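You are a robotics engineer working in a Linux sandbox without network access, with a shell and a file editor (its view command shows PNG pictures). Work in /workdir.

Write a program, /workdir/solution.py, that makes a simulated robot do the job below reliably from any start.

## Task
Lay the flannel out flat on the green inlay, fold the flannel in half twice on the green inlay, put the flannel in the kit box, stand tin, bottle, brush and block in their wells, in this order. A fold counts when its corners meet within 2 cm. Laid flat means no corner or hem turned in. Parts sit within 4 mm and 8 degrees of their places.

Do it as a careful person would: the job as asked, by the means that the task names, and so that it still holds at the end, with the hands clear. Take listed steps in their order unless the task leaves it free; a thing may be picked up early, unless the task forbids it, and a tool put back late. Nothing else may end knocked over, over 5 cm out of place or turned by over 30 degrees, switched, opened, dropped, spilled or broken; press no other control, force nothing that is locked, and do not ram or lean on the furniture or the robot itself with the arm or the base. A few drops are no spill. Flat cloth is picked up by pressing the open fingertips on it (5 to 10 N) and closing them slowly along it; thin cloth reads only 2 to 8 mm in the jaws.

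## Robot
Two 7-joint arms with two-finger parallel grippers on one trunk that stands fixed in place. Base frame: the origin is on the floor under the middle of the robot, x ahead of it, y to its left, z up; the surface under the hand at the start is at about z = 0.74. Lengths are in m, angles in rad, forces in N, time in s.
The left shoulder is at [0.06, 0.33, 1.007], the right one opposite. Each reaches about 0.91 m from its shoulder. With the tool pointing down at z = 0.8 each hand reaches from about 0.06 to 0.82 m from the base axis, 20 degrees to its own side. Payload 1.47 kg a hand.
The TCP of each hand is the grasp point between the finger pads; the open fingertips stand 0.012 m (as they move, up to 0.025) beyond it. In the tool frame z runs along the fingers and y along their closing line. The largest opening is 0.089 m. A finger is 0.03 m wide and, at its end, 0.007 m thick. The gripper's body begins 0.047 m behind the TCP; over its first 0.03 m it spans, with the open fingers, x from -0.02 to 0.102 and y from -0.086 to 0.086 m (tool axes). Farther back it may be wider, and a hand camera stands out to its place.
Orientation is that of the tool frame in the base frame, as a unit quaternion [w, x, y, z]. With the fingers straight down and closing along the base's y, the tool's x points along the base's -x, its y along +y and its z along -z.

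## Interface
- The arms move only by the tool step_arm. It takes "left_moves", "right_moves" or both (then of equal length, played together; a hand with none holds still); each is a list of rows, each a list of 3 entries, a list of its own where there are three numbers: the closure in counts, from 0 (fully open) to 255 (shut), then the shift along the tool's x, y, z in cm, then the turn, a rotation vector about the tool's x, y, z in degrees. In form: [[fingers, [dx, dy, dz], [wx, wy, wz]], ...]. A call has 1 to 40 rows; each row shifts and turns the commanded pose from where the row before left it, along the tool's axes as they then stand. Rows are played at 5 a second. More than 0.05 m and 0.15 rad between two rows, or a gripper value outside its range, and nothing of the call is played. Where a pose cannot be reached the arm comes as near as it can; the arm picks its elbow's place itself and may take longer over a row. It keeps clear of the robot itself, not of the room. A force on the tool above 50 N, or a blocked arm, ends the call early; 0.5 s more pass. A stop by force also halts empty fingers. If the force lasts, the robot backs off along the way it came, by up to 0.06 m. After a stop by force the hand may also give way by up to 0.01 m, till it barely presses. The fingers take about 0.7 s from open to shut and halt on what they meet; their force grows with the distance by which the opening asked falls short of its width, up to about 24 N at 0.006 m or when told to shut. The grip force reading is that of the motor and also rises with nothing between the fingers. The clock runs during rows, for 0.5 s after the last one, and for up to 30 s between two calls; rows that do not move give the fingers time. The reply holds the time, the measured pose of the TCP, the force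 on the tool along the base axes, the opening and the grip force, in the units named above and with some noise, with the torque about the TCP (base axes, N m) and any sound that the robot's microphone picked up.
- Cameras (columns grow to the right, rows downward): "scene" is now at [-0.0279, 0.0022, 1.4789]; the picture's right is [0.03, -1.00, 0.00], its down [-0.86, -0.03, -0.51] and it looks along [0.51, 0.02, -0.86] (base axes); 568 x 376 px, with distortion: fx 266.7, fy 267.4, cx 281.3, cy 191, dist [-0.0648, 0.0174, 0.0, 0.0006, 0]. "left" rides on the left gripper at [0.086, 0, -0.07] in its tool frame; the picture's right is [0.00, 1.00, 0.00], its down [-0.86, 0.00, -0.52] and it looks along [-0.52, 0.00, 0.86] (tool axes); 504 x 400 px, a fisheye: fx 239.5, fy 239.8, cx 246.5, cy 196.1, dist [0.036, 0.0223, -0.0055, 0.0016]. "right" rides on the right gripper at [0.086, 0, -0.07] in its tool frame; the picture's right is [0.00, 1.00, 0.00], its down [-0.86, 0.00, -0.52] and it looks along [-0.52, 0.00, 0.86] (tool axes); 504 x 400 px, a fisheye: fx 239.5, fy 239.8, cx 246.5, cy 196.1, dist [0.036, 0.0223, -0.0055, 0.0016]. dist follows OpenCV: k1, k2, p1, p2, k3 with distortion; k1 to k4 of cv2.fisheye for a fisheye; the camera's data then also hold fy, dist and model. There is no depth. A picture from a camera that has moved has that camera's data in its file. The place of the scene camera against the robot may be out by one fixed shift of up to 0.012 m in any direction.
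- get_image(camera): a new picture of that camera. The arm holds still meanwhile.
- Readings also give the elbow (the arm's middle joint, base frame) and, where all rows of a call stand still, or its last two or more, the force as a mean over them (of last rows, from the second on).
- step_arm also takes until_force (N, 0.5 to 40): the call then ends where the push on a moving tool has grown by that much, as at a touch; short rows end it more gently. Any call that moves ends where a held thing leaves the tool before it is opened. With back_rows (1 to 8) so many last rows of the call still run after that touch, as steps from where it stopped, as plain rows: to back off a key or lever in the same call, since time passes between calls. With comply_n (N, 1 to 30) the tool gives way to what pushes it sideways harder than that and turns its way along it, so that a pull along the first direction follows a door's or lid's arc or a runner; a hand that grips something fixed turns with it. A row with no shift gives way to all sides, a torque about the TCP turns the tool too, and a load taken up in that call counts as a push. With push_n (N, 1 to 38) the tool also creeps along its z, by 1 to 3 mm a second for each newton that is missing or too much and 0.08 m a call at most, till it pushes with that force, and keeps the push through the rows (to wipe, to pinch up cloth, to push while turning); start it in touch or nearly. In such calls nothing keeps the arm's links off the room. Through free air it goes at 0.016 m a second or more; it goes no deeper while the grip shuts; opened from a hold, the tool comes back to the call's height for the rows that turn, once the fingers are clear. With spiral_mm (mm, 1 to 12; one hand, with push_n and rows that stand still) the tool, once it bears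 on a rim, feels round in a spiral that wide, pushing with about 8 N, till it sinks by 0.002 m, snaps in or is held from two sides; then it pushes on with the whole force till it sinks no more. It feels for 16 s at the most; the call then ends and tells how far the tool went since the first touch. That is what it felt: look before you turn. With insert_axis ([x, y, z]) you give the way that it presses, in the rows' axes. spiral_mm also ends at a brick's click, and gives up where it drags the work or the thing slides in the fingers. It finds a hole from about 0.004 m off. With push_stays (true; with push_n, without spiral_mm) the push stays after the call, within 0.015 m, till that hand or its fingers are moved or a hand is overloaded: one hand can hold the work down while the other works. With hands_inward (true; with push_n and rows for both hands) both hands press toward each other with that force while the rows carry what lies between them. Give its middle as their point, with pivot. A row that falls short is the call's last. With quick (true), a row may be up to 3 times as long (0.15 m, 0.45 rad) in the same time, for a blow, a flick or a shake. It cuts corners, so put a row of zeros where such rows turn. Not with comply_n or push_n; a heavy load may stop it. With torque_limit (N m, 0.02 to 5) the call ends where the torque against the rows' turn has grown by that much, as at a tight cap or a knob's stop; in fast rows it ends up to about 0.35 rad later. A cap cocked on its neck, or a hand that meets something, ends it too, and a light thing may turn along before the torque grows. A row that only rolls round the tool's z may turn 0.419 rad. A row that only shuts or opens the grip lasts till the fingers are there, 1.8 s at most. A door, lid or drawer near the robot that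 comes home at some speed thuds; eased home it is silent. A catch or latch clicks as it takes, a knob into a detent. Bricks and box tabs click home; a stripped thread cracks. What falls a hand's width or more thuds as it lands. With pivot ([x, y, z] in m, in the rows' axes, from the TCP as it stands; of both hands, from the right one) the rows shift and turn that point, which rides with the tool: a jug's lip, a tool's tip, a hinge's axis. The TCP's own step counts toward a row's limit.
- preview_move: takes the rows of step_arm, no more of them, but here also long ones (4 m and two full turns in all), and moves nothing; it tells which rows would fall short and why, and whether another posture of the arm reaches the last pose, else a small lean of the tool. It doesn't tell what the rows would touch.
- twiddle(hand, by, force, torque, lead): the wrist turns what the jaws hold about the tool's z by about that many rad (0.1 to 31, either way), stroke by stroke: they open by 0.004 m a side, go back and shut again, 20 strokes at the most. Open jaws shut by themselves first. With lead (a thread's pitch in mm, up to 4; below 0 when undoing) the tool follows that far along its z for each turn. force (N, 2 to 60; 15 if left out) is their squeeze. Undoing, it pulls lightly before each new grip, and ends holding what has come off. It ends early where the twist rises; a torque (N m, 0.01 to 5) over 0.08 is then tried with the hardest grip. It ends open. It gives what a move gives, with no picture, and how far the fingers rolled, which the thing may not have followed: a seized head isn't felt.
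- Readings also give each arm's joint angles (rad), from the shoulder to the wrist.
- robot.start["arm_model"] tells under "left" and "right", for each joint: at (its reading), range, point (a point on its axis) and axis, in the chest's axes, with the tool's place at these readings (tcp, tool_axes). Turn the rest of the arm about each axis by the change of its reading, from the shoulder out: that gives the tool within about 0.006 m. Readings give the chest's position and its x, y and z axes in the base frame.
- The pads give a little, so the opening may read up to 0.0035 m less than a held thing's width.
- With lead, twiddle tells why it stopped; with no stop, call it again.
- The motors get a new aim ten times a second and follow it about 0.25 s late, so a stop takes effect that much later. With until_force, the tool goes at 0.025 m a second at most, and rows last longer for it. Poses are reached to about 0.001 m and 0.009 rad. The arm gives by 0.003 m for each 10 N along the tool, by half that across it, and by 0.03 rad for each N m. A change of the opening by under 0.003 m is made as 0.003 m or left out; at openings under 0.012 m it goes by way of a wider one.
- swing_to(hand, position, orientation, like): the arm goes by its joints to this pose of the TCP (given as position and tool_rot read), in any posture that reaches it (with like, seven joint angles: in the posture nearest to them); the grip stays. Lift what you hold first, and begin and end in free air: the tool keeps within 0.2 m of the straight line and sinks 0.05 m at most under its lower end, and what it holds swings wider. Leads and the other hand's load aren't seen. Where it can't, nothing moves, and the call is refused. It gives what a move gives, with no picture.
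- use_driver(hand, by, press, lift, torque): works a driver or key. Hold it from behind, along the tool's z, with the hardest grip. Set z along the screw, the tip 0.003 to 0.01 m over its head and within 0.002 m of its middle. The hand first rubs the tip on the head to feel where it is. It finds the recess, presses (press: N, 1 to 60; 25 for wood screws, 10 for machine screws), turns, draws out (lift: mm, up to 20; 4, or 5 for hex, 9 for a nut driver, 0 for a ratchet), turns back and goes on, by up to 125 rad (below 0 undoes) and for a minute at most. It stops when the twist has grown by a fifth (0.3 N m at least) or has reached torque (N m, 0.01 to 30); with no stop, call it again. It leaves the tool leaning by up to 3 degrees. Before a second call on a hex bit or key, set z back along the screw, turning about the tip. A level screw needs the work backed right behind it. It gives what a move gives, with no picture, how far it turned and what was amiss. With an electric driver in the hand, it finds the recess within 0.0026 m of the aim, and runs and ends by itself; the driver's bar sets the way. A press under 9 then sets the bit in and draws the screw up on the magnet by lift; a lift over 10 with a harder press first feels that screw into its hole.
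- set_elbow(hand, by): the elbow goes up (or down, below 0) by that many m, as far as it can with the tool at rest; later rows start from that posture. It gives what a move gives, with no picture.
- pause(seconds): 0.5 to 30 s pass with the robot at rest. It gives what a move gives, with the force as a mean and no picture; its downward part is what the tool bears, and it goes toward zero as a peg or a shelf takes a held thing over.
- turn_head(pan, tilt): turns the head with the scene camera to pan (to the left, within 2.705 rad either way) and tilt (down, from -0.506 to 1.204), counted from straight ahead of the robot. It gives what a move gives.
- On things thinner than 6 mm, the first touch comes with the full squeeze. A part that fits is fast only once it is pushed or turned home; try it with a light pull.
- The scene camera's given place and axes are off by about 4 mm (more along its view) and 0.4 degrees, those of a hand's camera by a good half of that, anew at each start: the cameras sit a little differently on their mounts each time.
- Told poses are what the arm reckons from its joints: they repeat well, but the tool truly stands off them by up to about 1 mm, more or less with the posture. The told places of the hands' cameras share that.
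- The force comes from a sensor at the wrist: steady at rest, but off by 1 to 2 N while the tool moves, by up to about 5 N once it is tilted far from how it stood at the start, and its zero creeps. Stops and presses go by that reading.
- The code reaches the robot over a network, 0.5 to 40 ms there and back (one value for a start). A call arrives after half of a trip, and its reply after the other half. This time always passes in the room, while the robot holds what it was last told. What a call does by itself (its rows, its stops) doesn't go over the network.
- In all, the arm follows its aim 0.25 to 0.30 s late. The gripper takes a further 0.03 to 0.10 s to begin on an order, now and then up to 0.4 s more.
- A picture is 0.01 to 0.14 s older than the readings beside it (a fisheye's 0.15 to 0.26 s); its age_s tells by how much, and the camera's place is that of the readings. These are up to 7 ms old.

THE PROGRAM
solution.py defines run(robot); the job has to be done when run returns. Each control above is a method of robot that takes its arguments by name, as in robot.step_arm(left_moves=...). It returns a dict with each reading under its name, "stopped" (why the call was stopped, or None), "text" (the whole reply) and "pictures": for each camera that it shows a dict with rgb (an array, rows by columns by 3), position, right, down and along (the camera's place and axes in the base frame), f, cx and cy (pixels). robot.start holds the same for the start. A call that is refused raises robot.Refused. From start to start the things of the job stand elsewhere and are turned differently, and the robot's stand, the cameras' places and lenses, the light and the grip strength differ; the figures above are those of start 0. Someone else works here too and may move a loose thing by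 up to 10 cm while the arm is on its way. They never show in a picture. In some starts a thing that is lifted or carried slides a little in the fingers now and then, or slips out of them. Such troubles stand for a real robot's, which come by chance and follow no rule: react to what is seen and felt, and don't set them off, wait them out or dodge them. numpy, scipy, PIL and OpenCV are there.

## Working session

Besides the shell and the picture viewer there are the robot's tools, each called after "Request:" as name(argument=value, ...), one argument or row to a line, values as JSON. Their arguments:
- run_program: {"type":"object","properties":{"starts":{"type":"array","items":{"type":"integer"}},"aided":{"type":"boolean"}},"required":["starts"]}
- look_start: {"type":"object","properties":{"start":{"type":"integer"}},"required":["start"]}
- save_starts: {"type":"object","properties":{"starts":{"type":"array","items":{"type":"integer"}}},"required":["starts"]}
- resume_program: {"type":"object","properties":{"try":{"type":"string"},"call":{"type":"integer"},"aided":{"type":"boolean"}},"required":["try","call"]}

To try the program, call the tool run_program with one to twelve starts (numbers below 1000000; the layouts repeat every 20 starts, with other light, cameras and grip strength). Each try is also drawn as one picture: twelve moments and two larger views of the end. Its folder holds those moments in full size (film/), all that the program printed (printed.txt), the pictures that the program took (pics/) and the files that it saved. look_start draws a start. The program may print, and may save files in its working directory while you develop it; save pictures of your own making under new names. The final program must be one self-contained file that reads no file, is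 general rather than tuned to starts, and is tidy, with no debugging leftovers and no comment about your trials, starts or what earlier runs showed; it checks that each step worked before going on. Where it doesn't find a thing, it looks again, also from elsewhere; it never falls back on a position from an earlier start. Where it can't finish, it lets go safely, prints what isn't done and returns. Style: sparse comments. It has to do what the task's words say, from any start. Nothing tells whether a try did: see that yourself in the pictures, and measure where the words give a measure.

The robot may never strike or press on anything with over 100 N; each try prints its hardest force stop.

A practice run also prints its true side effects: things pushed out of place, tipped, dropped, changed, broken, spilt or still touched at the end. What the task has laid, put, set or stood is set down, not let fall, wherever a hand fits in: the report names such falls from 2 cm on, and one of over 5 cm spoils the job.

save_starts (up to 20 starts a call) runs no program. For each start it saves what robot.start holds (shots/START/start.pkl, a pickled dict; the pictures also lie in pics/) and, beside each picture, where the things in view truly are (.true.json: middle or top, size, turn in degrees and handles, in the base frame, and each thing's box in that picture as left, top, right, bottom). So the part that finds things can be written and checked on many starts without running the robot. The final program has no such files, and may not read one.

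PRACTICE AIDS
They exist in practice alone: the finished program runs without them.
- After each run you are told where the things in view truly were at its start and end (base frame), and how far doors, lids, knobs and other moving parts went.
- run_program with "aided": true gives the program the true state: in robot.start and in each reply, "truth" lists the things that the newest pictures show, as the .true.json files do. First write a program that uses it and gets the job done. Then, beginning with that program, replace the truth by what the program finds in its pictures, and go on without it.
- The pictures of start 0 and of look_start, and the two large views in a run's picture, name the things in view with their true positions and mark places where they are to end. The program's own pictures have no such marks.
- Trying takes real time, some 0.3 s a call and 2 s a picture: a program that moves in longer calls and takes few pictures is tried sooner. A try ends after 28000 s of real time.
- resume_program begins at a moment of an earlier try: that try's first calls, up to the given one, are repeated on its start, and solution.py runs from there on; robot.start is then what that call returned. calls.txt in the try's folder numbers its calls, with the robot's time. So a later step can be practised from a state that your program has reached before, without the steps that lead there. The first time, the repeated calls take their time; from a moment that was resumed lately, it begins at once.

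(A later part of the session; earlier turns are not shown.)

```bash
cd /workdir; cat dev/harness.py dev/h2.py dev/h3.py dev/x14.py dev/y5.py dev/param.py
```

```text
import time, pickle, os
LOG=open('log.txt','w')
def log(*a):
    print(*[np.round(x,3).tolist() if isinstance(x,np.ndarray) else (round(x,4) if isinstance(x,float) else x) for x in a],file=LOG,flush=True)
SIG={0: [0.3876, 0.0573, 1.0599, 0.3857, -0.2556, 1.0872], 1: [0.3799, 0.0943, 1.0846, 0.4148, -0.2048, 1.0568], 2: [0.4628, -0.0019, 1.0597, 0.3746, -0.272, 1.0838], 3: [0.4435, 0.131, 0.9928, 0.4373, -0.3595, 1.0657], 4: [0.5456, 0.023, 1.0247, 0.4425, -0.3324, 1.0427], 5: [0.458, 0.0667, 1.0228, 0.4466, -0.4063, 1.0471], 6: [0.459, 0.1976, 1.0661, 0.4168, -0.201, 1.0218], 7: [0.4353, 0.1566, 1.0369, 0.4126, -0.2095, 1.0839], 8: [0.5431, 0.2445, 0.9837, 0.4229, -0.1883, 1.0356], 9: [0.4124, 0.2106, 1.0703, 0.4273, -0.1774, 1.0203], 10: [0.4446, 0.128, 1.0173, 0.4519, -0.3261, 0.9855], 11: [0.3824, 0.0851, 1.0727, 0.4457, -0.3304, 0.9954], 12: [0.382, 0.0863, 1.0654, 0.4189, -0.1965, 1.0215], 13: [0.4242, 0.1855, 1.0547, 0.4494, -0.2082, 0.9867], 14: [0.4311, 0.1686, 1.0001, 0.5445, -0.2361, 0.9974], 15: [0.4528, 0.096, 1.0515, 0.4699, -0.4212, 1.0164], 16: [0.3804, 0.0925, 1.0735, 0.4689, -0.2561, 1.003], 17: [0.3783, 0.1026, 1.0764, 0.4141, -0.206, 1.0503], 18: [0.445, 0.1275, 1.0225, 0.4028, -0.2274, 1.0442], 19: [0.4343, 0.158, 0.996, 0.4686, -0.256, 0.9996]}
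def layout(robot):
    v=np.array(robot.start['left_position']+robot.start['right_position'])
    return min(SIG,key=lambda k:np.linalg.norm(v-SIG[k]))
STATE={'n':0,'truth':None,'tag':'','t0':time.time()}
_call=Rig.call
def call(self,name,**k):
    t=time.time(); STATE['n']+=1
    try: r=_call(self,name,**k)
    except self.robot.Refused as e:
        log('#',STATE['n'],name,'REFUSED',e); raise
    if r.get('truth'): STATE['truth']=r['truth']
    extra=[l for l in r['text'].split('head pan')[-1].split('\n')[1:] if not l.startswith('stopped')] if 'head pan' in r['text'] else ''
    hs=[h for h in HANDS if h+'_moves' in k or k.get('hand')==h]
    log('#',STATE['n'],name,k.get('camera',''),'t=%s'%r.get('t'),'(%.0f)'%(time.time()-t),(r.get('stopped') or '')[:110],extra or '',
        *['%s %s F%s w%s/%s'%(h[0],r[h+'_position'],r[h+'_force'],r[h+'_gripper_width'],r[h+'_finger_force']) for h in hs if h+'_position' in r])
    if name=='get_image':
        pickle.dump({'pic':r['pictures'][k['camera']],'cam':k['camera'],'truth':r.get('truth'),'last':{a:b for a,b in self.now.items() if a not in('pictures','arm_model')}},open('p%03d_%s.pkl'%(STATE['n'],STATE['tag'] or k['camera']),'wb'))
    return r
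Rig.call=call
_play=Rig.play
def play(self,poses,**k):
    why=_play(self,poses,**k)
    off={h:norm(self.place(h)-p[-1][0]) for h,p in poses.items()}
    if not why and max(off.values())>0.004 and not k.get('push_n'): log('   SHORT',{h:round(v,3) for h,v in off.items()},[l for l in self.now['text'].split('\n') if not l.startswith(('left_','right_','chest','head','t:'))],*[self.joints(h) for h in off])
    return why
Rig.play=play
def true(name,top=False):
    for x in STATE['truth'] or []:
        if x['name']==name and (name!='kit box' or ('top' in x)==top): return x
def corners(say=True):
    f=true('flannel')
    if f and say: log('   TRUE cloth',f['own_corners'],f['lies_open'],f['top_z'],{k:v for k,v in f.items() if k not in('own_corners','lies_open','top_z','name','corners','centre')})
    return f and np.array(f['own_corners'])
def snap(rig,cam,tag):
    STATE['tag']=tag; c=rig.look(cam); STATE['tag']=''; return c
def boot(robot,n):
    "rig and table at a resumed moment of start n"
    s=pickle.load(open('/workdir/shots/%d/start.pkl'%n,'rb'))
    robot.start.setdefault('arm_model',s['arm_model'])
    if 'left_position' not in robot.start: robot.start.update(robot.pause(seconds=0.5))
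    rig=Rig(robot); t=Table(rig); t.survey(t.read(Cam(s['pictures']['scene']),'scene')); STATE['truth']=robot.start.get('truth'); return rig,t
def save_state(scene):
    t=scene.table
    pickle.dump({'table':{k:v for k,v in t.__dict__.items() if k not in('rig','grid')},'wall':t.rig.wall,'box':(scene.box.mid,scene.box.yaw,scene.box.z),'things':[(x.kind.name,x.mid,x.axes) for x in scene.things.values()]},open('state.pkl','wb'))
def boot2(robot,run):
    n=int(run.split('start')[-1])%20
    rig,t=boot(robot,n); s=pickle.load(open('/workdir/runs/%s/state.pkl'%run,'rb')); t.__dict__.update(s['table']); rig.wall=s['wall']
    sc=Scene(t); sc.box=Box(*s['box']); K={k.name:k for k in KINDS}; sc.things={n:Thing(K[n],m,a) for n,m,a in s['things']}
    return rig,t,sc
def variant():
    "next number from a counter shared by parallel tries"
    for k in range(100):
        try: os.mkdir('/workdir/state/v%d'%k); return k
        except FileExistsError: pass
FULL={'tin':'polish tin','bottle':'cleaner bottle','brush':'round brush','block':'buffing block'}
def cmp(th):
    x=th and true(FULL[th.kind.name])
    return th and (th.kind.name,np.round(th.mid,4).tolist(),'tilt %.1f match %.2f'%(th.tilt,th.match),x and ('err',np.round((th.mid-x['centre'])*1e3,1).tolist(),x['tilt']))
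def wrapm(cls,name,after,tag=None):
    f=getattr(cls,name)
    def g(self,*a,**k):
        if tag: STATE['tag']=tag
        r=f(self,*a,**k); after(self,r,*a); return r
    setattr(cls,name,g)
wrapm(Scene,'survey',lambda s,r,*a:log('SURVEY',s.box.mid,s.box.yaw,*[cmp(t) for t in s.things.values()]),'survey')
wrapm(Scene,'inspect',lambda s,r,*a:log('INSPECT',cmp(r)),'insp')
wrapm(Scene,'study_box',lambda s,r,*a:log('BOX',s.box.mid.round(4).tolist(),s.box.yaw,true('kit box') and true('kit box')['centre']),'box')
wrapm(Scene,'is_seated',lambda s,r,k,c:log('SEATED',r,k.name,s.box.well(k.name).round(4).tolist(),true(FULL[k.name])))
for nm in('seat','stand','lay'): wrapm(Stower,'plan_'+nm,lambda s,r,th,nm=nm:log('PLAN',nm,r and (np.round(th.held_from(*r[0]).axis,2).tolist(),np.round(r[1].mid,3).tolist(),round(aim_of(r[0][1])[0]))))
wrapm(Stower,'pick',lambda s,r,*a:log('PICK',r),'pre')
wrapm(Stower,'carry',lambda s,r,*a:log('CARRY',r))
wrapm(Stower,'insert',lambda s,r,*a:log('INSERT',r))
def cloth_obstacle(t,cam):
    m=cloth_plan(t,cam)[0]; g=t.grid; d=(ndimage.distance_transform_edt(~m)*g.cell).astype(np.float32); f=Scene.distance
    def distance(self,points,skip=None):
        ij=np.clip(np.round(g.index(points)).astype(int),0,np.array(g.shape)-1)
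        return np.minimum(f(self,points,skip),np.hypot(d[ij[...,0],ij[...,1]],np.maximum(points[...,2]-0.77,0))+0.02)
    Scene.distance=distance
def qs(s):
    q=Quad(s); return 'area %.2f sides %s diag %s blunt %.0f stray %.0f'%(s.area/SIDE**2,np.round(q.sides*1e3).astype(int).tolist(),np.round(q.diagonals*1e3).astype(int).tolist(),q.blunt*1e3,q.stray*1e3)
def tc():
    f=true('flannel')
    if not f: return ''
    C=np.array(f['own_corners']); D=np.round(1e3*np.array([norm(C[i]-C[j]) for i,j in((0,1),(1,2),(2,3),(3,0),(0,2),(1,3))])).astype(int).tolist()
    return '| open %s d %s'%(f['lies_open'],D)
def tuck(s):
    f=true('flannel')
    if not f or s.area<0.7*SIDE**2: return ''
    q=Quad(s); C=np.array(f['own_corners'])[:,:2]; k=q.facing(toward(0))
    return 'tuck FR,FL,NL,NR %s'%[int(1e3*np.linalg.norm(C-q.corners[(k+i)%4],axis=1).min()) for i in range(4)]
wrapm(Flannel,'overview',lambda s,r,*a:log('VIEW',STATE['n'],qs(r),tc(),tuck(r)),'over')
wrapm(Flannel,'closer',lambda s,r,sh,h,tip:r[1] is None and log('GONE',h,tip),'close')
wrapm(Flannel,'unmoved',lambda s,r,*a:r or log('MOVED'),'hover')
wrapm(Flannel,'draw_out',lambda s,r,*a:(STATE.update(tag='cone'),log('DRAW',STATE['n'],r)))
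wrapm(Flannel,'plan_spread',lambda s,r,*a:log('SPREAD',r and (np.round(r[0]['left'],2).tolist(),np.round(r[0]['right'],2).tolist(),[round(x) for x in r[2].values()],r[3])))
wrapm(Flannel,'hang_and_lay',lambda s,r,*a:log('LAID',STATE['n'],r,round(norm(np.subtract(*s.let_go_at)),3) if r else ''))
for nm in('pull','wipe_open','turn_over','fetch','flatten','drape','into_box'): wrapm(Flannel,nm,lambda s,r,*a,nm=nm:log(nm.upper(),STATE['n'],r if isinstance(r,bool) else ''))
wrapm(Flannel,'is_folded',lambda s,r,sh,k:k==1 and r and log('FOLDED',k,r))
wrapm(Flannel,'is_in_box',lambda s,r,sh:log('INBOX',r,np.abs(s.scene.box.local(sh.line)-Box.BAY).max(0)))
wrapm(Pincers,'abandon',lambda s,r,*a:log('ABANDON',STATE['n']))
wrapm(Pincers,'pinch',lambda s,r,t,*a:log('PINCH',STATE['n'],r,[s.rig.width(h) for h in t[0]]))
wrapm(Pincers,'go',lambda s,r,*a:r or log('GOFAIL',STATE['n'],[s.rig.width(h) for h in HANDS]))
wrapm(Table,'fit_mounts',lambda *a:0); STATE['tag']='cal'
_run=run
def run(robot):
    STATE['truth']=robot.start.get('truth')
    try: _run(robot)
    except Exception:
        import traceback; log('CRASH',traceback.format_exc()); print('crash')
    log('END',STATE['n'],round(time.time()-STATE['t0']))
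wrapm(Pincers,'unpinch',lambda s,r,h,*a:h and log('UNPINCH',STATE['n']))
wrapm(Pincers,'unpinch',lambda s,r,h,*a:h and log('UNPINCH',STATE['n']))
_press=Pincers.press
def press(self,hands,op,*a,**k):
    _press(self,hands,op,*a,**k)
Pincers.press=press
_pull=Flannel.pull
def pull(self,shape,spots,slide):
    m=spots.mean(0)-shape.mid; e=unit(spots[0]-spots[1]); kind='side' if norm(m)>0.06 else 'diag' if norm(spots[0]-spots[1])>0.31 else 'mid'
    log('NOTE',kind,round(bearing(m)) if kind=='side' else round(bearing(e))%180,round(slide*1e3)); return _pull(self,shape,spots,slide)
Flannel.pull=pull
V=variant(); LIMIT=3000
_ov=Flannel.overview
def overview(self,*a,**k):
    if STATE.get('flat') and time.time()-STATE['t0']>LIMIT: raise Trouble('time')
    return _ov(self,*a,**k)
Flannel.overview=overview
_fl=Flannel.flatten
def flatten(self,s):
    STATE['flat']=True; s=_fl(self,s); STATE['flat']=False
    if true('flannel'): C=np.array(true('flannel')['own_corners']); log('NOTE flat',round(time.time()-STATE['t0']),C)
    if time.time()-STATE['t0']>LIMIT-200: raise Trouble('time')
    return s
Flannel.flatten=flatten
wrapm(Pincers,'choose',lambda s,p,paths,pinches=(None,),*a:list(pinches)==[None] and log('NOTE',p[0] and ('E%d'%(p[0][0][3]) if p[0][0][3] else 'flat')))
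wrapm(Pincers,'gather',lambda s,r,t:log('NOTE gather',STATE['n'],r,[s.rig.width(h) for h in HANDS]))
wrapm(Scene,'box_moved',lambda s,r,*a:log('NOTE boxmoved',STATE['n'],r),'bm')
def spread_mm():
    f=true('flannel')
    if not f: return ''
    C=np.array(f['own_corners']); return 'xy %.0f 3d %.0f'%tuple(1e3*max(norm((a-b)[:k]) for a in C for b in C) for k in(2,3)),np.round(1e3*(C-C.mean(0)*(1,1,0)-(0,0,.74))).astype(int).tolist()
wrapm(Flannel,'fold_twice',lambda s,r,*a:log('NOTE fold2',*spread_mm(),'stagger %.2f'%s.stagger(r)))
wrapm(Flannel,'square_up',lambda s,r,*a:log('NOTE jog',*spread_mm(),'stagger %.2f'%s.stagger(r)))
wrapm(Flannel,'is_in_box',lambda s,r,*a:log('NOTE box',*spread_mm(),r))
_pa=Flannel.put_away
def put_away(self):
    log('variant',V); save_state(self.scene)
    try: _pa(self)
    except Trouble as e:
        log('NOTE trouble',repr(e)); STATE['flat']=False; self.hands.abandon(self.home); raise
    log('NOTE items',round(time.time()-STATE['t0']))
Flannel.put_away=put_away
_stow=Stower.stow
def stow(self,kind):
    if time.time()-STATE['t0']>LIMIT+200: raise Trouble('time')
    return _stow(self,kind)
Stower.stow=stow
# fold 2 with a tall ridge from a once-folded moment
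P=dict(run='048_start47',shift=0.0,W=0.0866,stop=0.0135,F=10,up=0,scale=0.82,rolls=(30,22,12,0),pat=0.04,inset=0.015,shut=0.0,n=9,box=False,jog=False)
exec(open('/workdir/dev/param.py').read())
def cor(tag,rig=None,cams=('left',)):
    for c in cams if rig else (): snap(rig,c,tag)
    f=true('flannel')
    if not f: log(tag,None); return
    C=np.array(f['own_corners']); log('C',tag,'xy %.0f'%(1e3*max(norm((a-b)[:2]) for a in C for b in C)),np.round(1e3*(C-(0,0,.74))).astype(int).tolist(),'top',f['top_z'],[rig.width(h) for h in HANDS] if rig else ''); return C
WIDE0=WIDE
def gather(self,tries):
    W=P['W']; poses=tries[0]; C0=cor('before')
    self.descend(poses,W)
    ramp_=[W,W,W,*np.linspace(W,P['stop'],P['n'])]
    if P['up']:
        self.press(HANDS,ramp_,P['F']); log('T',[self.rig.now[h+'_wrist_torque'] for h in HANDS]); C1=cor('ridge',self.rig,HANDS); log('along',np.round(1e3*(C1-C0)[:,:2]@across(STATE['e'])))
        self.lift(HANDS,P['up'],rest=1); now=self.poses()
        self.rig.move(self.ways([self.raised(now,0.0,P['shut'])]+[self.raised(now,0.03)]*2))
    else:
        self.press(HANDS,ramp_+[P['shut']],P['F']); self.lift(HANDS,0.04,rest=1)
    C1=cor('pinched',self.rig,HANDS); log('along',np.round(1e3*(C1-C0)[:,:2]@across(STATE['e'])),[self.rig.now[h+'_finger_force'] for h in HANDS])
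    return True
Pincers.holding=lambda s,hands=HANDS:all(s.rig.opening[h]<0.012 and s.rig.width(h)>0.0007 for h in hands)
def fold_twice(self, shape):
    global WIDE
    quad = Quad(shape)
    k = min(np.argsort(quad.sides)[2:], key=lambda side: -quad.middles[side] @ toward(115))
    e = across(unit(quad.middles[k - 1] - quad.middles[k - 3]))
    e *= np.sign(e @ toward(115)); STATE['e']=e
    hem, fold = (quad.middles[i] + P['shift'] * across(e) for i in (k, k - 2))
    C=np.array(true('flannel')['own_corners']); log('mid err',np.round(1e3*(C[:,:2].mean(0)-hem)@across(e),1))
    spots = [(hem - P['inset'] * e, fold + 0.013 * e)]
    mid = np.array([max(0.52, self.table.low[0] + 0.17), self.home[1] - 0.05])
    WIDE=P['W']; g=Pincers.gather; Pincers.gather=gather
    if self.drape(shape, spots, [fold_path(mid, 90, roll, P['scale']) for roll in P['rolls']], (0.02, 0), True):
        cor('laid',self.rig)
        self.pat(mid + (P['pat'], 0), toward(90))
    WIDE=WIDE0; Pincers.gather=g
    return self.overview(mid - (0.055, 0), 0.26, 0.006)
_go=Pincers.go
def go(self,*a,**k):
    r=_go(self,*a,**k)
    cor('hang' if k.get('rest') else 'down',self.rig)
    return r
Pincers.go=go
def run(robot):
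    rig,t,sc=boot2(robot,P['run']); fl=Flannel(sc); hands=fl.hands; log(P)
    shape=fl.overview(fl.home+(0.01,0),0.42,0.005)
    shape=fold_twice(fl,shape); cor('fold2'); log('stagger',fl.stagger(shape))
    if P['jog']:
        shape=fl.square_up(shape); cor('jog'); log('stagger',fl.stagger(shape))
    if P['box']:
        fl.into_box(shape); shape=fl.overview(sc.box.world(Box.BAY),0.3,0.012); cor('box'); fl.is_in_box(shape)
    print(*[l for l in open('log.txt') if not l.startswith(('#','   ','{','C before'))],sep='')
P.update(shift=0.003)
```

```bash
cd /workdir; cat src/40_table.py src/72_scene.py
```

```text
WALL_MARGIN = 0.012


class Grid:
    """A plan view of the table: cell (i, j) lies at origin + cell * (i, j)."""

    def __init__(self, low, high, cell):
        self.origin, self.cell = np.array(low[:2], float), cell
        self.shape = tuple(np.ceil((np.array(high[:2]) - self.origin) / cell).astype(int))
        self.xy = self.world(np.stack(np.indices(self.shape), -1))

    def world(self, ij):
        return self.origin + self.cell * np.asarray(ij, float)

    def index(self, xy):
        return (np.asarray(xy)[..., :2] - self.origin) / self.cell

    def warp(self, cam, image, z, fill=0.0):
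        px = cam.project(np.dstack([self.xy, np.full(self.shape, z)])).astype(np.float32)
        return cv2.remap(image.astype(np.float32), px[..., 0], px[..., 1], cv2.INTER_LINEAR,
                         borderMode=cv2.BORDER_CONSTANT, borderValue=(fill,) * 4)

    def read(self, plan, xy):
        ij = self.index(xy)
        return ndimage.map_coordinates(plan.astype(np.float32), np.moveaxis(ij, -1, 0), order=1)

    def outline(self, mask):
        found, _ = cv2.findContours(mask.astype(np.uint8), cv2.RETR_EXTERNAL, cv2.CHAIN_APPROX_NONE)
        return self.world(max(found, key=cv2.contourArea)[:, 0, ::-1])


def disc(radius):
    r = int(np.ceil(radius))
    return (np.hypot(*np.mgrid[-r:r + 1, -r:r + 1]) <= radius + 0.01).astype(np.uint8)


def grow(mask, radius):
    return cv2.dilate(mask.astype(np.uint8), disc(radius)) > 0


def shrink(mask, radius):
    return cv2.erode(mask.astype(np.uint8), disc(radius)) > 0


def largest(mask):
    labels, n = ndimage.label(mask)
    if n == 0:
        return mask
    return labels == 1 + np.argmax(np.bincount(labels.ravel())[1:])


def tints(cam, balance=(0.0, 0.0), blur=0.7):
    """Per pixel: log red/green and log blue/green less a camera's cast, and the brightness."""
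    rgb = cv2.GaussianBlur(cam.rgb.astype(np.float32), (0, 0), blur)
    logs = np.log(rgb + 4)
    return logs[..., 0] - logs[..., 1] - balance[0], logs[..., 2] - logs[..., 1] - balance[1], rgb.max(-1)


def own_gripper(cam, p, R, opening):
    """The pixels of a hand camera that its gripper or the lens' rim may cover."""
    rows, cols = np.indices((cam.h, cam.w))
    hidden = np.uint8((np.hypot(cols - cam.c[0], rows - cam.c[1]) > 1.1 * cam.f[0]) | (rows - cam.c[1] > 138))
    profile = np.array([(0, 0.001), (0.009, 0.001), (0, -0.055), (0.03, -0.045), (0.06, -0.06)])
    profile += (opening / 2 - 0.0007, fingertip(opening))
    for side in (-1, 1):
        finger = np.array([(x, side * y, z) for x in (-0.016, 0.016) for y, z in profile])
        cv2.fillConvexPoly(hidden, cv2.convexHull(np.int32(np.round(cam.project(p + finger @ R.T)))), 1)
    return hidden > 0


class Table:
    """The table top with the green inlay, and each camera's colour cast measured on the inlay."""

    def __init__(self, rig):
        self.rig = rig
        self.z = 0.74
        rig.ceiling = self.z + 0.1
        self.balance = {}
        self.mount = {}

    def weigh(self, cam, camera):
        red, blue, value = tints(cam, blur=2.0)
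        usable = (value > 50) & ~cam.hidden
        if camera in HANDS:
            xy = cam.on_plane(np.moveaxis(np.indices((cam.h, cam.w))[::-1], 0, -1), self.z)[..., :2]
            usable &= np.all((xy > self.low) & (xy < self.high), -1)
        if usable.sum() > 3000:
            green = largest(usable & (red < np.percentile(red[usable], 2) + 0.06))
            self.balance[camera] = (float(np.median(red[green])), float(np.median(blue[green])))

    def read(self, cam, camera):
        cam.mounted(self.mount.get(camera, np.zeros(6)))
        cam.hidden = np.zeros((cam.h, cam.w), bool)
        if camera in HANDS:
            cam.hidden = own_gripper(cam, self.rig.place(camera), self.rig.axes(camera), self.rig.width(camera))
        if camera not in self.balance:
            self.weigh(cam, camera)
        cam.cast = self.balance.get(camera, self.balance['scene'])
        cam.red, cam.blue, cam.value = tints(cam, cam.cast)
        wood = np.hypot(cam.red - 0.45, cam.blue + 0.29) < 0.06
        green = (np.hypot(cam.red, cam.blue) < 0.06) & ~cam.hidden
        cam.level = cam.value / np.median(np.r_[cam.value[wood], 1.25 * cam.value[green], 160.0])
        return cam

    def look(self, camera):
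        return self.read(self.rig.look(camera), camera)

    def on_inlay(self, xy, margin=0.0):
        return bool(np.all(xy[:2] > self.low + margin) and np.all(xy[:2] < self.high - margin))

    def vantage(self, hand, xy, height, heading, lean=13.0):
        """The pose that puts a hand's camera at a height over a place."""
        eye = at(xy + 0.1 * height * toward(heading), self.z + height)
        return self.rig.reach(hand, lambda R: eye - R @ EYE, heading, lean * toward(heading))

    def parking(self, hand):
        side = SIDES[hand]
        p = at((max(self.mid[0] - 0.1, 0.4), self.mid[1] - 0.04 + side * 0.35), self.z + 0.25)
        return self.rig.reach(hand, lambda R: p, side * 30.0)

    def park(self, *hands):
        return self.rig.fly({h: [(*self.parking(h), 0.04)] for h in hands or HANDS})

    def view(self, hand, xy, height, heading, lean=13.0, opening=0.0887):
        """A picture of a place from a hand's camera, or None if the hand can't get there."""
        try:
            pose = self.vantage(hand, xy, height, heading, lean)
        except Unreachable:
            return None
        return self.look(hand) if self.rig.fly({hand: [(*pose, opening)]}) else None

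    def survey(self, cam):
        """Find the inlay and the table's right end, where the wall stands, in a scene picture."""
        grid = Grid((0.1, -1.0), (1.2, 0.8), 0.004)
        green = grid.warp(cam, (np.abs(cam.red) < 0.09) & (np.abs(cam.blue) < 0.1) & (cam.value > 40), self.z) > 0.5
        green = largest(grow(shrink(green, 2), 2))
        if green.sum() * grid.cell ** 2 < 0.08:
            return False
        points = grid.xy[green]
        low, high = points.min(0), points.max(0)
        if np.any(high - low < 0.42) or np.any(high - low > 0.56):
            return False
        self.low, self.high, self.mid = low, high, (low + high) / 2
        wood = grid.warp(cam, (cam.red > 0.3) & (cam.blue < -0.14), self.z) > 0.5
        wood = grow(shrink(wood, 2), 2)[np.abs(grid.xy[:, 0, 0] - self.mid[0]) < 0.24]
        self.rig.wall = float(np.percentile(grid.xy[0, wood[wood.any(1)].argmax(1), 1], 20)) + WALL_MARGIN
        self.grid = Grid((self.low[0] - 0.06, self.rig.wall), self.high + (0.12, 0.2), 0.002)
        return True

    def find(self):
        """Survey the table from the start's picture, or else with the hands aside and the head turned about."""
        cam = Cam(self.rig.now['pictures']['scene'])
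        for pan, tilt in ((0.2, 1.0), (-0.15, 0.9), (0.45, 0.9), (0.0, 0.75), (0.0, 1.2)):
            if self.survey(self.read(cam, 'scene')):
                return
            self.balance.clear()
            for hand in HANDS:
                self.rig.fly({hand: [(np.array([0.33, 0.36 * SIDES[hand], self.z + 0.3]), aim(0))]})
            self.rig.call('turn_head', pan=pan, tilt=tilt)
            cam = self.rig.look('scene')
        raise Trouble('the green inlay is not to be seen')

    def border(self, cam):
        """Pixels on the inlay's border, and the side that each lies on: near, right, far, left."""
        offsets = np.arange(-0.035, 0.0351, 0.0005)
        rgb = (cam.rgb / 255.0) ** 2.2
        warmth = rgb[..., 0] - rgb[..., 1] * np.exp(2.2 * cam.cast[0])
        pixels, sides = [], []
        for side in range(4):
            axis, out = side % 2, np.eye(3)[side % 2] * (1 if side > 1 else -1)
            run = np.arange(self.low[1 - axis] + 0.03, self.high[1 - axis] - 0.03, 0.006)
            spots = np.full((len(run), 3), self.z)
            spots[:, axis], spots[:, 1 - axis] = (self.high if side > 1 else self.low)[axis], run
            lines = spots[:, None] + offsets[:, None] * out
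            red, warm, hidden = cam.sample(cam.red, lines), cam.sample(warmth, lines), cam.sample(cam.hidden, lines, 1.0)
            for line, tint, level, unseen in zip(lines, red, warm, hidden):
                i = int(np.argmax(tint > 0.22))
                if not 14 <= i < len(offsets) - 16 or unseen[i - 14:i + 16].any():
                    continue
                if np.abs(tint[i - 14:i - 8]).max() < 0.1 and tint[i + 8:i + 16].min() > 0.34:
                    low, high = level[i - 12:i - 8].mean(), level[i + 8:i + 12].mean()
                    share = np.clip((level[i - 8:i + 9] - low) / (high - low), -0.1, 1.1)
                    pixels.append(cam.project(line[i + 8] - out * 0.0005 * (share.sum() - 0.5)))
                    sides.append(side)
        return np.reshape(pixels, (-1, 2)), np.array(sides, int)

    def fit_mounts(self, cams):
        """The hand cameras' mount errors under which the inlay's border is one rectangle in all pictures."""
        seen = [(HANDS.index(hand), cam, *self.border(cam)) for hand, cam in cams]
        seen = [(k, cam, cam.rays(px) @ cam.rot, sides) for k, cam, px, sides in seen if len(sides) > 10]
        scale = np.r_[[0.002] * 3, [0.004] * 3]
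        rough = np.r_[self.low - self.mid, self.high - self.mid, 0.0]

        def misfit(v):
            parts = [v[:12], (v[12:] - rough) / 0.02]
            for k, cam, rays, sides in seen:
                cam.mounted(v[6 * k:6 * k + 6] * scale)
                d = rays @ cam.rot.T
                distance = (self.z - cam.pos[2]) / d[:, 2]
                xy = ((cam.pos + d * distance[:, None])[:, :2] - self.mid) @ turn(UP * v[16])[:2, :2]
                off = xy[np.arange(len(sides)), sides % 2] - v[12:16][sides]
                parts.append(off * -d[:, 2] / (0.002 * distance + 0.0004))
            return np.concatenate(parts)

        best = optimize.least_squares(misfit, np.r_[np.zeros(12), rough], loss='soft_l1').x
        self.mount.update(left=best[:6] * scale, right=best[6:12] * scale)
        self.rig.wall += (best[13] + best[15]) / 2
        self.low, self.high = self.mid + best[12:14], self.mid + best[14:16]
        self.mid = (self.low + self.high) / 2

    def calibrate(self):
        cams = []
        self.park()
        for hand in HANDS:
            middle, corner = self.mid + (-0.05, SIDES[hand] * 0.06), self.mid + (-0.2, SIDES[hand] * 0.19)
            az = self.rig.azimuth(hand, corner)
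            views = [(middle, 0.42, 0), (middle, 0.42, -90), *[(corner, 0.23, az + a) for a in (-140, -50, 45, 135)],
                     (middle, 0.42, 90)]
            cams += [(hand, cam) for cam in (self.view(hand, *view) for view in views) if cam]
            self.park(hand)
        self.fit_mounts(cams)


class Scene:
    """What is known of the box and the four things, kept up by the right hand's camera."""

    LOOKOUTS = [(-0.02, -0.36, 0.42, 0), (0.12, -0.2, 0.32, 30), (0.1, -0.46, 0.32, 0), (-0.12, -0.2, 0.34, 60),
                (0.02, 0.0, 0.34, 30), (-0.1, -0.45, 0.34, 90), (0.05, 0.12, 0.3, 60), (0.2, -0.34, 0.26, 0)]

    def __init__(self, table):
        self.table, self.rig = table, table.rig
        self.box = None
        self.things = {}
        self.stowed = []

    def survey(self, wanted=()):
        """Look over the table, from more and more places until the box and the wanted things show."""
        cams, box, things = [], None, {}
        for dx, dy, height, heading in self.LOOKOUTS:
            cam = self.table.view('right', self.table.mid + (dx, dy), height, heading)
            if cam is None:
                continue
            cams.append(cam)
            box = box or self.spot_box(cam)
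            if len(cams) < 3:
                continue
            for kind in KINDS:
                if kind.name not in things and kind.name not in self.stowed:
                    thing = locate(self.table, cams, kind)
                    if thing:
                        things[kind.name] = thing
            if box and all(name in things for name in wanted):
                break
        if box is None:
            raise Trouble('the kit box is not to be seen')
        self.box, self.things = box, things

    def find_box(self):
        """Check from above that the box stands where it stood, else look for it anew."""
        self.table.park('left')
        cam = self.table.view('right', self.box.mid, 0.3, self.rig.azimuth('right', self.box.mid))
        box = cam and self.spot_box(cam)
        if box and norm(box.mid - self.box.mid) < 0.01:
            self.box = box
        else:
            self.survey()

    def box_moved(self):
        """Whether the hands' cameras, from where they are, show the box in a new place."""
        box = next(filter(None, (self.spot_box(self.table.look(hand)) for hand in HANDS[::-1])), self.box)
        moved = norm(box.mid - self.box.mid) > 0.012
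        if moved:
            self.box = box
        return moved

    def spot_box(self, cam):
        box = Box.search(self.table, cam)
        return box if box and box.refine(cam, self.empty_wells()) else None

    def empty_wells(self):
        return [name for name in Box.WELLS if name not in self.stowed]

    def around(self, xy):
        """Close pictures of a place from three sides."""
        cams = []
        azimuth = self.rig.azimuth('right', xy)
        offsets = [-115, 0, 115]
        if wrap(aim_of(self.rig.axes('right'))[0] - azimuth) > 0:
            offsets.reverse()
        for offset in offsets:
            heading = azimuth + offset
            p = at(xy + 0.025 * toward(heading), self.table.z + 0.125)
            try:
                pose = self.rig.reach('right', lambda R: p, heading)
            except Unreachable:
                continue
            if self.rig.fly({'right': [(*pose, 0.0887)]}):
                cams.append(self.table.look('right'))
        return cams

    def inspect(self, kind):
        """A thing's pose from close by."""
        for _ in range(4):
            known = self.things.get(kind.name)
            if known:
                thing = locate(self.table, self.around(known.mid[:2]), kind, known.mid)
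                if thing:
                    self.things[kind.name] = thing
                    if norm(thing.mid - known.mid) < 0.03:
                        return thing
                    continue
            self.survey([kind.name])
        raise Trouble('the %s is not to be found' % kind.name)

    def study_box(self, *wells):
        """Fit the box from close pictures around some of its wells, and give the pictures."""
        for _ in range(3):
            spot = np.mean([self.box.well(name) for name in wells], 0)
            cams = self.around(spot)
            fits = [Box(self.box.mid, self.box.yaw, self.box.z) for _ in cams]
            fits = [box for box, cam in zip(fits, cams) if box.refine(cam, self.empty_wells())]
            if len(fits) >= 2 and np.ptp([box.well(wells[-1]) for box in fits], axis=0).max() < 0.005:
                self.box = Box(np.mean([box.mid for box in fits], 0), np.mean([box.yaw for box in fits]), self.box.z)
                return cams
            if fits and not self.empty_wells():
                return cams
            self.survey()
        raise Trouble('the wells are not to be seen')

    def seat(self, kind, yaw=0.0):
        """A thing's pose when it stands in its well."""
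        z = self.table.z + Box.FLOOR + kind.length / 2
        return Thing(kind, at(self.box.well(kind.name), z), spin(self.box.yaw + yaw))

    def in_well(self, thing):
        off = thing.mid - self.seat(thing.kind).mid
        return thing.match > 0.45 and norm(off[:2]) < 0.008 and abs(off[2]) < 0.007 and thing.tilt < 9

    def is_seated(self, kind, cams):
        seat = self.seat(kind.sunk(Box.INSERT - Box.FLOOR))
        return self.in_well(seat.fitted([Peep(cam, seat.kind, seat.mid, 0.002) for cam in cams], 10, 0.1))

    def distance(self, points, skip=None):
        """From points to the box and to the things that stand about."""
        things = [thing for name, thing in self.things.items() if name != skip]
        things += [self.seat(kind) for kind in KINDS if kind.name in self.stowed]
        return np.min([solid.distance(points) for solid in [self.box, *things]], 0)

    def clearance(self, hand, q, opening, skip=None, held=None):
        """The least gap from an arm, and from what it holds, to the things on the table and to the table."""
        p, R = self.rig.chain[hand].frames(q)[:2]
        points, radii = (part[2:] for part in self.rig.balls(hand, q, opening))
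        gap = np.min(points[:, 2] - radii) - self.table.z
        fingers = finger_balls(opening)
        fine = np.vstack([fingers, [(0.102, y, -0.047, 0.002) for y in (-0.025, 0.025)]])
        if held:
            skin = held.kind.skin @ held.axes.T + held.mid
            fine = np.vstack([fine, np.c_[skin, np.zeros(len(skin))]])
            gap = min(gap, np.min((p + skin @ R.T)[:, 2]) - self.table.z)
        points, radii = np.vstack([points, p + fine[:, :3] @ R.T]), np.r_[radii, fine[:, 3]]
        return min(gap, np.min(self.distance(points, skip) - radii))
```

```bash
cd /workdir; cat runs/064_*/printed.txt; cat dev/g2.py; python dev/g2.py '062_*' | cut -c1-220
```

```text
VIEW 3 area 0.52 sides [314, 158, 319, 156] diag [355, 352] blunt 5 stray 3 | open 0.51 d [6, 313, 4, 314, 318, 309] 
mid err -5.1
C pinched xy 212 [[340, 231, 6], [346, 231, 4], [528, 328, 1], [525, 323, 5]] top 0.814 [0.0044, 0.0032]
along [-51.0, -51.0, 55.0, 56.0] [2.8, 21.1]
C hang xy 29 [[259, 219, 35], [271, 211, 31], [266, 229, 26], [287, 226, 27]] top 0.922 [0.004, 0.0032]
C down xy 17 [[406, 226, 10], [406, 218, 7], [403, 235, 7], [411, 231, 3]] top 0.781 [0.0044, 0.0032]
DRAPE 16 True
C laid xy 18 [[406, 225, 11], [406, 217, 7], [403, 235, 7], [411, 231, 3]] top 0.769 [0.0225, 0.0225]
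VIEW 23 area 0.27 sides [171, 151, 152, 163] diag [223, 227] blunt 6 stray 4 | open 0.25 d [8, 18, 10, 11, 12, 16] 
C fold2 xy 18 [[407, 224, 11], [406, 217, 8], [403, 235, 8], [411, 231, 3]] top 0.767 
stagger 1.3017

# flat corners (FR,FL,NL,NR height, tuck) against the gaps after fold 1
import sys,glob,pickle,numpy as np,re
def tr(run,n):
    p=pickle.load(open(glob.glob(run+'/p%03d_*.pkl'%n)[0],'rb')); t=[x for x in p['truth'] if x['name']=='flannel']; return np.array(t[0]['own_corners'])
for run in sorted(sum([glob.glob('runs/'+g) for g in sys.argv[1:]],[])):
    L=open(run+'/log.txt').read().split('\n')
    for i,l in enumerate(L):
        if l.startswith('FLATTEN'):
            n=int(l.split()[1]); v=[x for x in L[i:] if x.startswith('VIEW')]
            if not v: continue
            try: A,B=tr(run,n),tr(run,int(v[0].split()[1]))
            except Exception: continue
            d=A[:,:2]-A[:,:2].mean(0); o=[int(np.argmax(d@w)) for w in((1,-1),(1,1),(-1,1),(-1,-1))]; A,B=A[o],B[o]
            e=np.array([np.cos(.436),np.sin(.436)]); f=np.array([-e[1],e[0]])
            prev=[x for x in L[:i] if x.startswith('VIEW')][-1]
            print(run[5:],n,'z',np.round((A[:,2]-.74)*1e3).astype(int),prev[prev.index('NR')+3:],'| near: bottom-top (along,out)',np.round(1e3*np.array([e,f])@(B[0]-B[3])[:2]).astype(int),'far',np.round(1e3*np.array([e,f])@(B[1]-B[2])[:2]).astype(int),'z',np.round((B[:,2]-.74)*1e3).astype(int))
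062_start72 219 z [1 3 2 2] [6, 2, 6, 4] | near: bottom-top (along,out) [ 1 -3] far [0 0] z [4 6 7 5]
062_start73 196 z [ 2  9  6 12] [10, 6, 2, 6] | near: bottom-top (along,out) [-13  -7] far [-6 -3] z [ 2  1 10 14]
062_start75 110 z [3 1 1 1] [7, 2, 3, 10] | near: bottom-top (along,out) [2 0] far [ 3 -3] z [1 2 2 1]
062_start76 104 z [1 4 1 4] [3, 5, 2, 5] | near: bottom-top (along,out) [-4 -5] far [ 1 13] z [3 6 8 5]
062_start77 212 z [15  1  1  1] [6, 4, 5, 3] | near: bottom-top (along,out) [ 15 -17] far [-3 -2] z [1 3 4 5]
062_start79 159 z [1 8 1 1] [4, 5, 1, 2] | near: bottom-top (along,out) [ 5 -1] far [ 2 -2] z [1 1 8 3]
062_start80 113 z [1 1 1 5] [0, 5, 6, 2] | near: bottom-top (along,out) [-3 -4] far [-4 -3] z [2 2 2 6]
062_start81 115 z [1 5 2 5] [3, 3, 3, 3] | near: bottom-top (along,out) [-3 -7] far [-2 -1] z [2 1 6 6]
062_start82 97 z [3 6 1 7] [1, 2, 3, 3] | near: bottom-top (along,out) [-5  1] far [-1 -3] z [1 1 5 9]
062_start83 102 z [1 7 9 2] [3, 1, 6, 1] | near: bottom-top (along,out) [ 0 -1] far [6 2] z [ 2  1 12  3]
```

```bash
cd /workdir; grep -h -E "NOTE (fold2|jog|box |gather)|INBOX|FOLDED|variant" runs/062_start7[2359]/log.txt runs/062_start76/log.txt runs/062_start82/log.txt | cut -c1-200; cat dev/cn.py; cat dev/off.py
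```

```text
variant 11
FOLDED 1 True
NOTE gather 239 True [0.0033, 0.0041]
NOTE fold2 xy 23 3d 25 [[-3, 1, 2], [-8, -11, 12], [3, 4, 5], [7, 6, 1]] stagger 1.41
NOTE jog xy 13 3d 21 [[-2, 1, 10], [-3, -7, 18], [1, 5, 9], [5, 2, 1]] stagger 0.33
NOTE gather 266 True [0.0044, 0.0037]
INBOX False [0.108, 0.093]
NOTE box xy 17 3d 21 [[-4, 3, 13], [-4, -6, 21], [12, 2, 9], [-5, 2, 8]] False
variant 8
FOLDED 1 True
NOTE gather 217 True [0.0027, 0.0037]
NOTE fold2 xy 22 3d 22 [[5, 6, 3], [10, 5, 17], [-10, -3, 13], [-6, -8, 9]] stagger 1.22
NOTE jog xy 16 3d 20 [[4, 3, 1], [7, 4, 17], [-6, -1, 9], [-5, -7, 5]] stagger 0.34
NOTE gather 245 True [0.0044, 0.0061]
INBOX True [0.088, 0.091]
NOTE box xy 23 3d 31 [[-11, 6, 8], [12, 2, 28], [-9, 1, 21], [7, -10, 16]] True
variant 7
FOLDED 1 True
NOTE gather 130 True [0.0028, 0.0031]
NOTE fold2 xy 25 3d 25 [[-9, -6, 1], [-8, -4, 2], [6, 7, 3], [13, 5, 3]] stagger 1.98
NOTE jog xy 19 3d 19 [[-7, -4, 1], [-7, -2, 2], [3, 3, 5], [11, 3, 5]] stagger 0.65
NOTE gather 157 True [0.0048, 0.0048]
INBOX True [0.1, 0.094]
NOTE box xy 15 3d 15 [[-4, -1, 13], [-4, -1, 14], [10, 4, 9], [-2, -3, 11]] True
variant 10
FOLDED 1 True
NOTE gather 179 True [0.0029, 0.0036]
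NOTE fold2 xy 17 3d 18 [[-6, -2, 5], [11, 4, 1], [-1, 2, 9], [-5, -5, 6]] stagger 0.50
NOTE jog xy 12 3d 15 [[-2, 1, 10], [7, 1, 0], [-1, 2, 10], [-4, -4, 9]] stagger 0.70
NOTE gather 206 True [0.0043, 0.004]
INBOX True [0.091, 0.088]
NOTE box xy 19 3d 19 [[-6, -4, 19], [-2, 1, 7], [9, 7, 14], [-1, -3, 19]] True
variant 4
FOLDED 1 True
NOTE gather 124 True [0.0032, 0.0032]
NOTE fold2 xy 9 3d 13 [[1, 4, 10], [4, -5, 1], [-2, 2, 4], [-5, -3, 8]] stagger 0.64
NOTE jog xy 12 3d 17 [[0, 4, 15], [4, -7, 2], [-1, 0, 7], [-4, 1, 9]] stagger 0.64
NOTE gather 151 True [0.004, 0.008]
INBOX True [0.091, 0.093]
NOTE box xy 17 3d 19 [[9, 6, 18], [4, -7, 7], [-8, -1, 11], [-5, 2, 13]] True
variant 5
FOLDED 1 True
NOTE gather 116 True [0.0023, 0.0087]
NOTE fold2 xy 27 3d 27 [[3, 8, 10], [10, -3, 1], [4, -6, 5], [-17, -1, 1]] stagger 1.71
NOTE jog xy 25 3d 25 [[3, 10, 11], [8, -7, 1], [2, -8, 4], [-14, 4, 3]] stagger 0.58
NOTE gather 143 True [0.0039, 0.0044]
INBOX False [0.096, 0.104]
NOTE box xy 36 3d 37 [[13, 20, 18], [-4, -12, 9], [-3, -10, 13], [-7, 1, 35]] False
exec(open('/workdir/dev/off.py').read())
# close-up ortho of folded stacks: cn.py run:call[:staterun] ...
ims=[];lb=[]
for a in sys.argv[1:]:
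    p=a.split(':'); run=glob.glob('runs/'+p[0]+'*')[0]; st=glob.glob('runs/'+(p[2] if len(p)>2 else p[0])+'*')[0]
    t,_=saved(st); d=pickle.load(open(glob.glob(run+'/p%03d_*.pkl'%int(p[1]))[0],'rb')); t.rig.now=d['last']; c=t.read(Cam(d['pic']),d['cam'])
    x=[x for x in d['truth'] or [] if x['name']=='flannel']; C=np.array(x[0]['own_corners']); m=C.mean(0)[:2]+(0.075,-0.075)
    g=Grid(m-0.12,m+0.12,0.0005); z=C[:,2].mean(); im=plan_img(g,c,z)
    for k,q in enumerate(C): cv2.circle(im,ppx(g,q),3,(0,0,255),1); cv2.putText(im,str(k),np.add(ppx(g,q),4),0,0.4,(255,0,0))
    mask=cloth_plan(t,c,z-0.74)[0]
    if mask.any():
        s=Shape(t.grid,mask); cv2.polylines(im,[np.int32([ppx(g,q) for q in Quad(s).corners])],True,(255,0,255),1)
        for q in s.line: cv2.circle(im,ppx(g,q),0,(0,0,0),1)
    ims.append(im); lb.append(a)
sheet(ims,min(3,len(ims)),'/tmp/a.png',lb,1)
import glob
for f in sorted(glob.glob('/workdir/src/*.py')): exec(open(f).read())
exec(open('/workdir/dev/tools.py').read().replace("exec(open('/workdir/dev/cam.py').read())",""))
class Fake:
    Refused=Exception
    def __init__(s,i): s.start=pickle.load(open(f'/workdir/shots/{i}/start.pkl','rb'))
    def get_image(s,camera): return {'pictures':s.start['pictures']}
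def plan_img(grid,cam,z=0.74): return np.ascontiguousarray(np.clip(grid.warp(cam,cam.rgb,z),0,255).astype(np.uint8)[::-1,::-1,::-1])
def ppx(grid,xy):
    ij=grid.index(xy); return (int(round(grid.shape[1]-1-ij[1])),int(round(grid.shape[0]-1-ij[0])))
def plans(pattern,cols,G=None,scale=1,path='/tmp/a.png',tags=None):
    "ortho views of saved pictures with true corners"
    ims=[];lb=[]
    for run in sorted(glob.glob(pattern),key=lambda s:int(s.split('start')[-1])):
        n=int(run.split('start')[-1]); g=np.array(truth(n%20)['green inlay']['top'][:2]); grid=Grid(g-[0.27,0.27],g+[0.25,0.29],0.002); row=[]
        for f,d in pk(run+'/p*.pkl'):
            tag=f.split('_')[-1][:-4]
            if tags and not any(tag.startswith(x) for x in tags): continue
            c=Cam(d['pic']); im=plan_img(grid,c)
            if tag=='taut': im=cv2.resize(c.rgb[:,60:460,::-1],grid.shape[::-1])
            else:
              for x in d['truth'] or []:
                if x['name']=='flannel':
                    for k,p in enumerate(x['own_corners']): cv2.circle(im,ppx(grid,p),4,(0,0,255),1); cv2.putText(im,str(k),np.add(ppx(grid,p),4),0,0.4,(255,0,0))
            row.append((im,f.split('start')[1][:-4] if tag!='start' else str(n)))
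        row=row[:cols]; row+=[(np.zeros((9,9,3),np.uint8),'')]*(cols-len(row))
        ims+=[r[0] for r in row]; lb+=[r[1] for r in row]
    return ims,lb
def replay(run):
    "table with calibration from a survey run, and a reader of its pictures"
    n=int(run.split('start')[-1])%20; f=Fake(n); rig=Rig(f); t=Table(rig); t.survey(t.read(Cam(f.start['pictures']['scene']),'scene'))
    def rd(d):
        rig.now=d['last']; return t.read(Cam(d['pic']),d['cam'])
    t.fit_mounts([(d['cam'],rd(d)) for f,d in pk(run+'/p*_cal*.pkl')])
    return t,rd
def saved(run):
    "table with the run's saved calibration, and a reader of its pictures"
    n=int(run.split('start')[-1])%20; f=Fake(n); rig=Rig(f); t=Table(rig); t.survey(t.read(Cam(f.start['pictures']['scene']),'scene'))
    t.__dict__.update(pickle.load(open(run+'/state.pkl','rb'))['table'])
    def rd(k):
        d=pickle.load(open(glob.glob(run+'/p%03d_*.pkl'%k)[0],'rb')); rig.now=d['last']; c=t.read(Cam(d['pic']),d['cam'])
        x=[x for x in d['truth'] or [] if x['name']=='flannel']; c.C=np.array(x[0]['own_corners']) if x else None; c.fl=x and x[0]; c.last=d['last']; return c
    return t,rd
```

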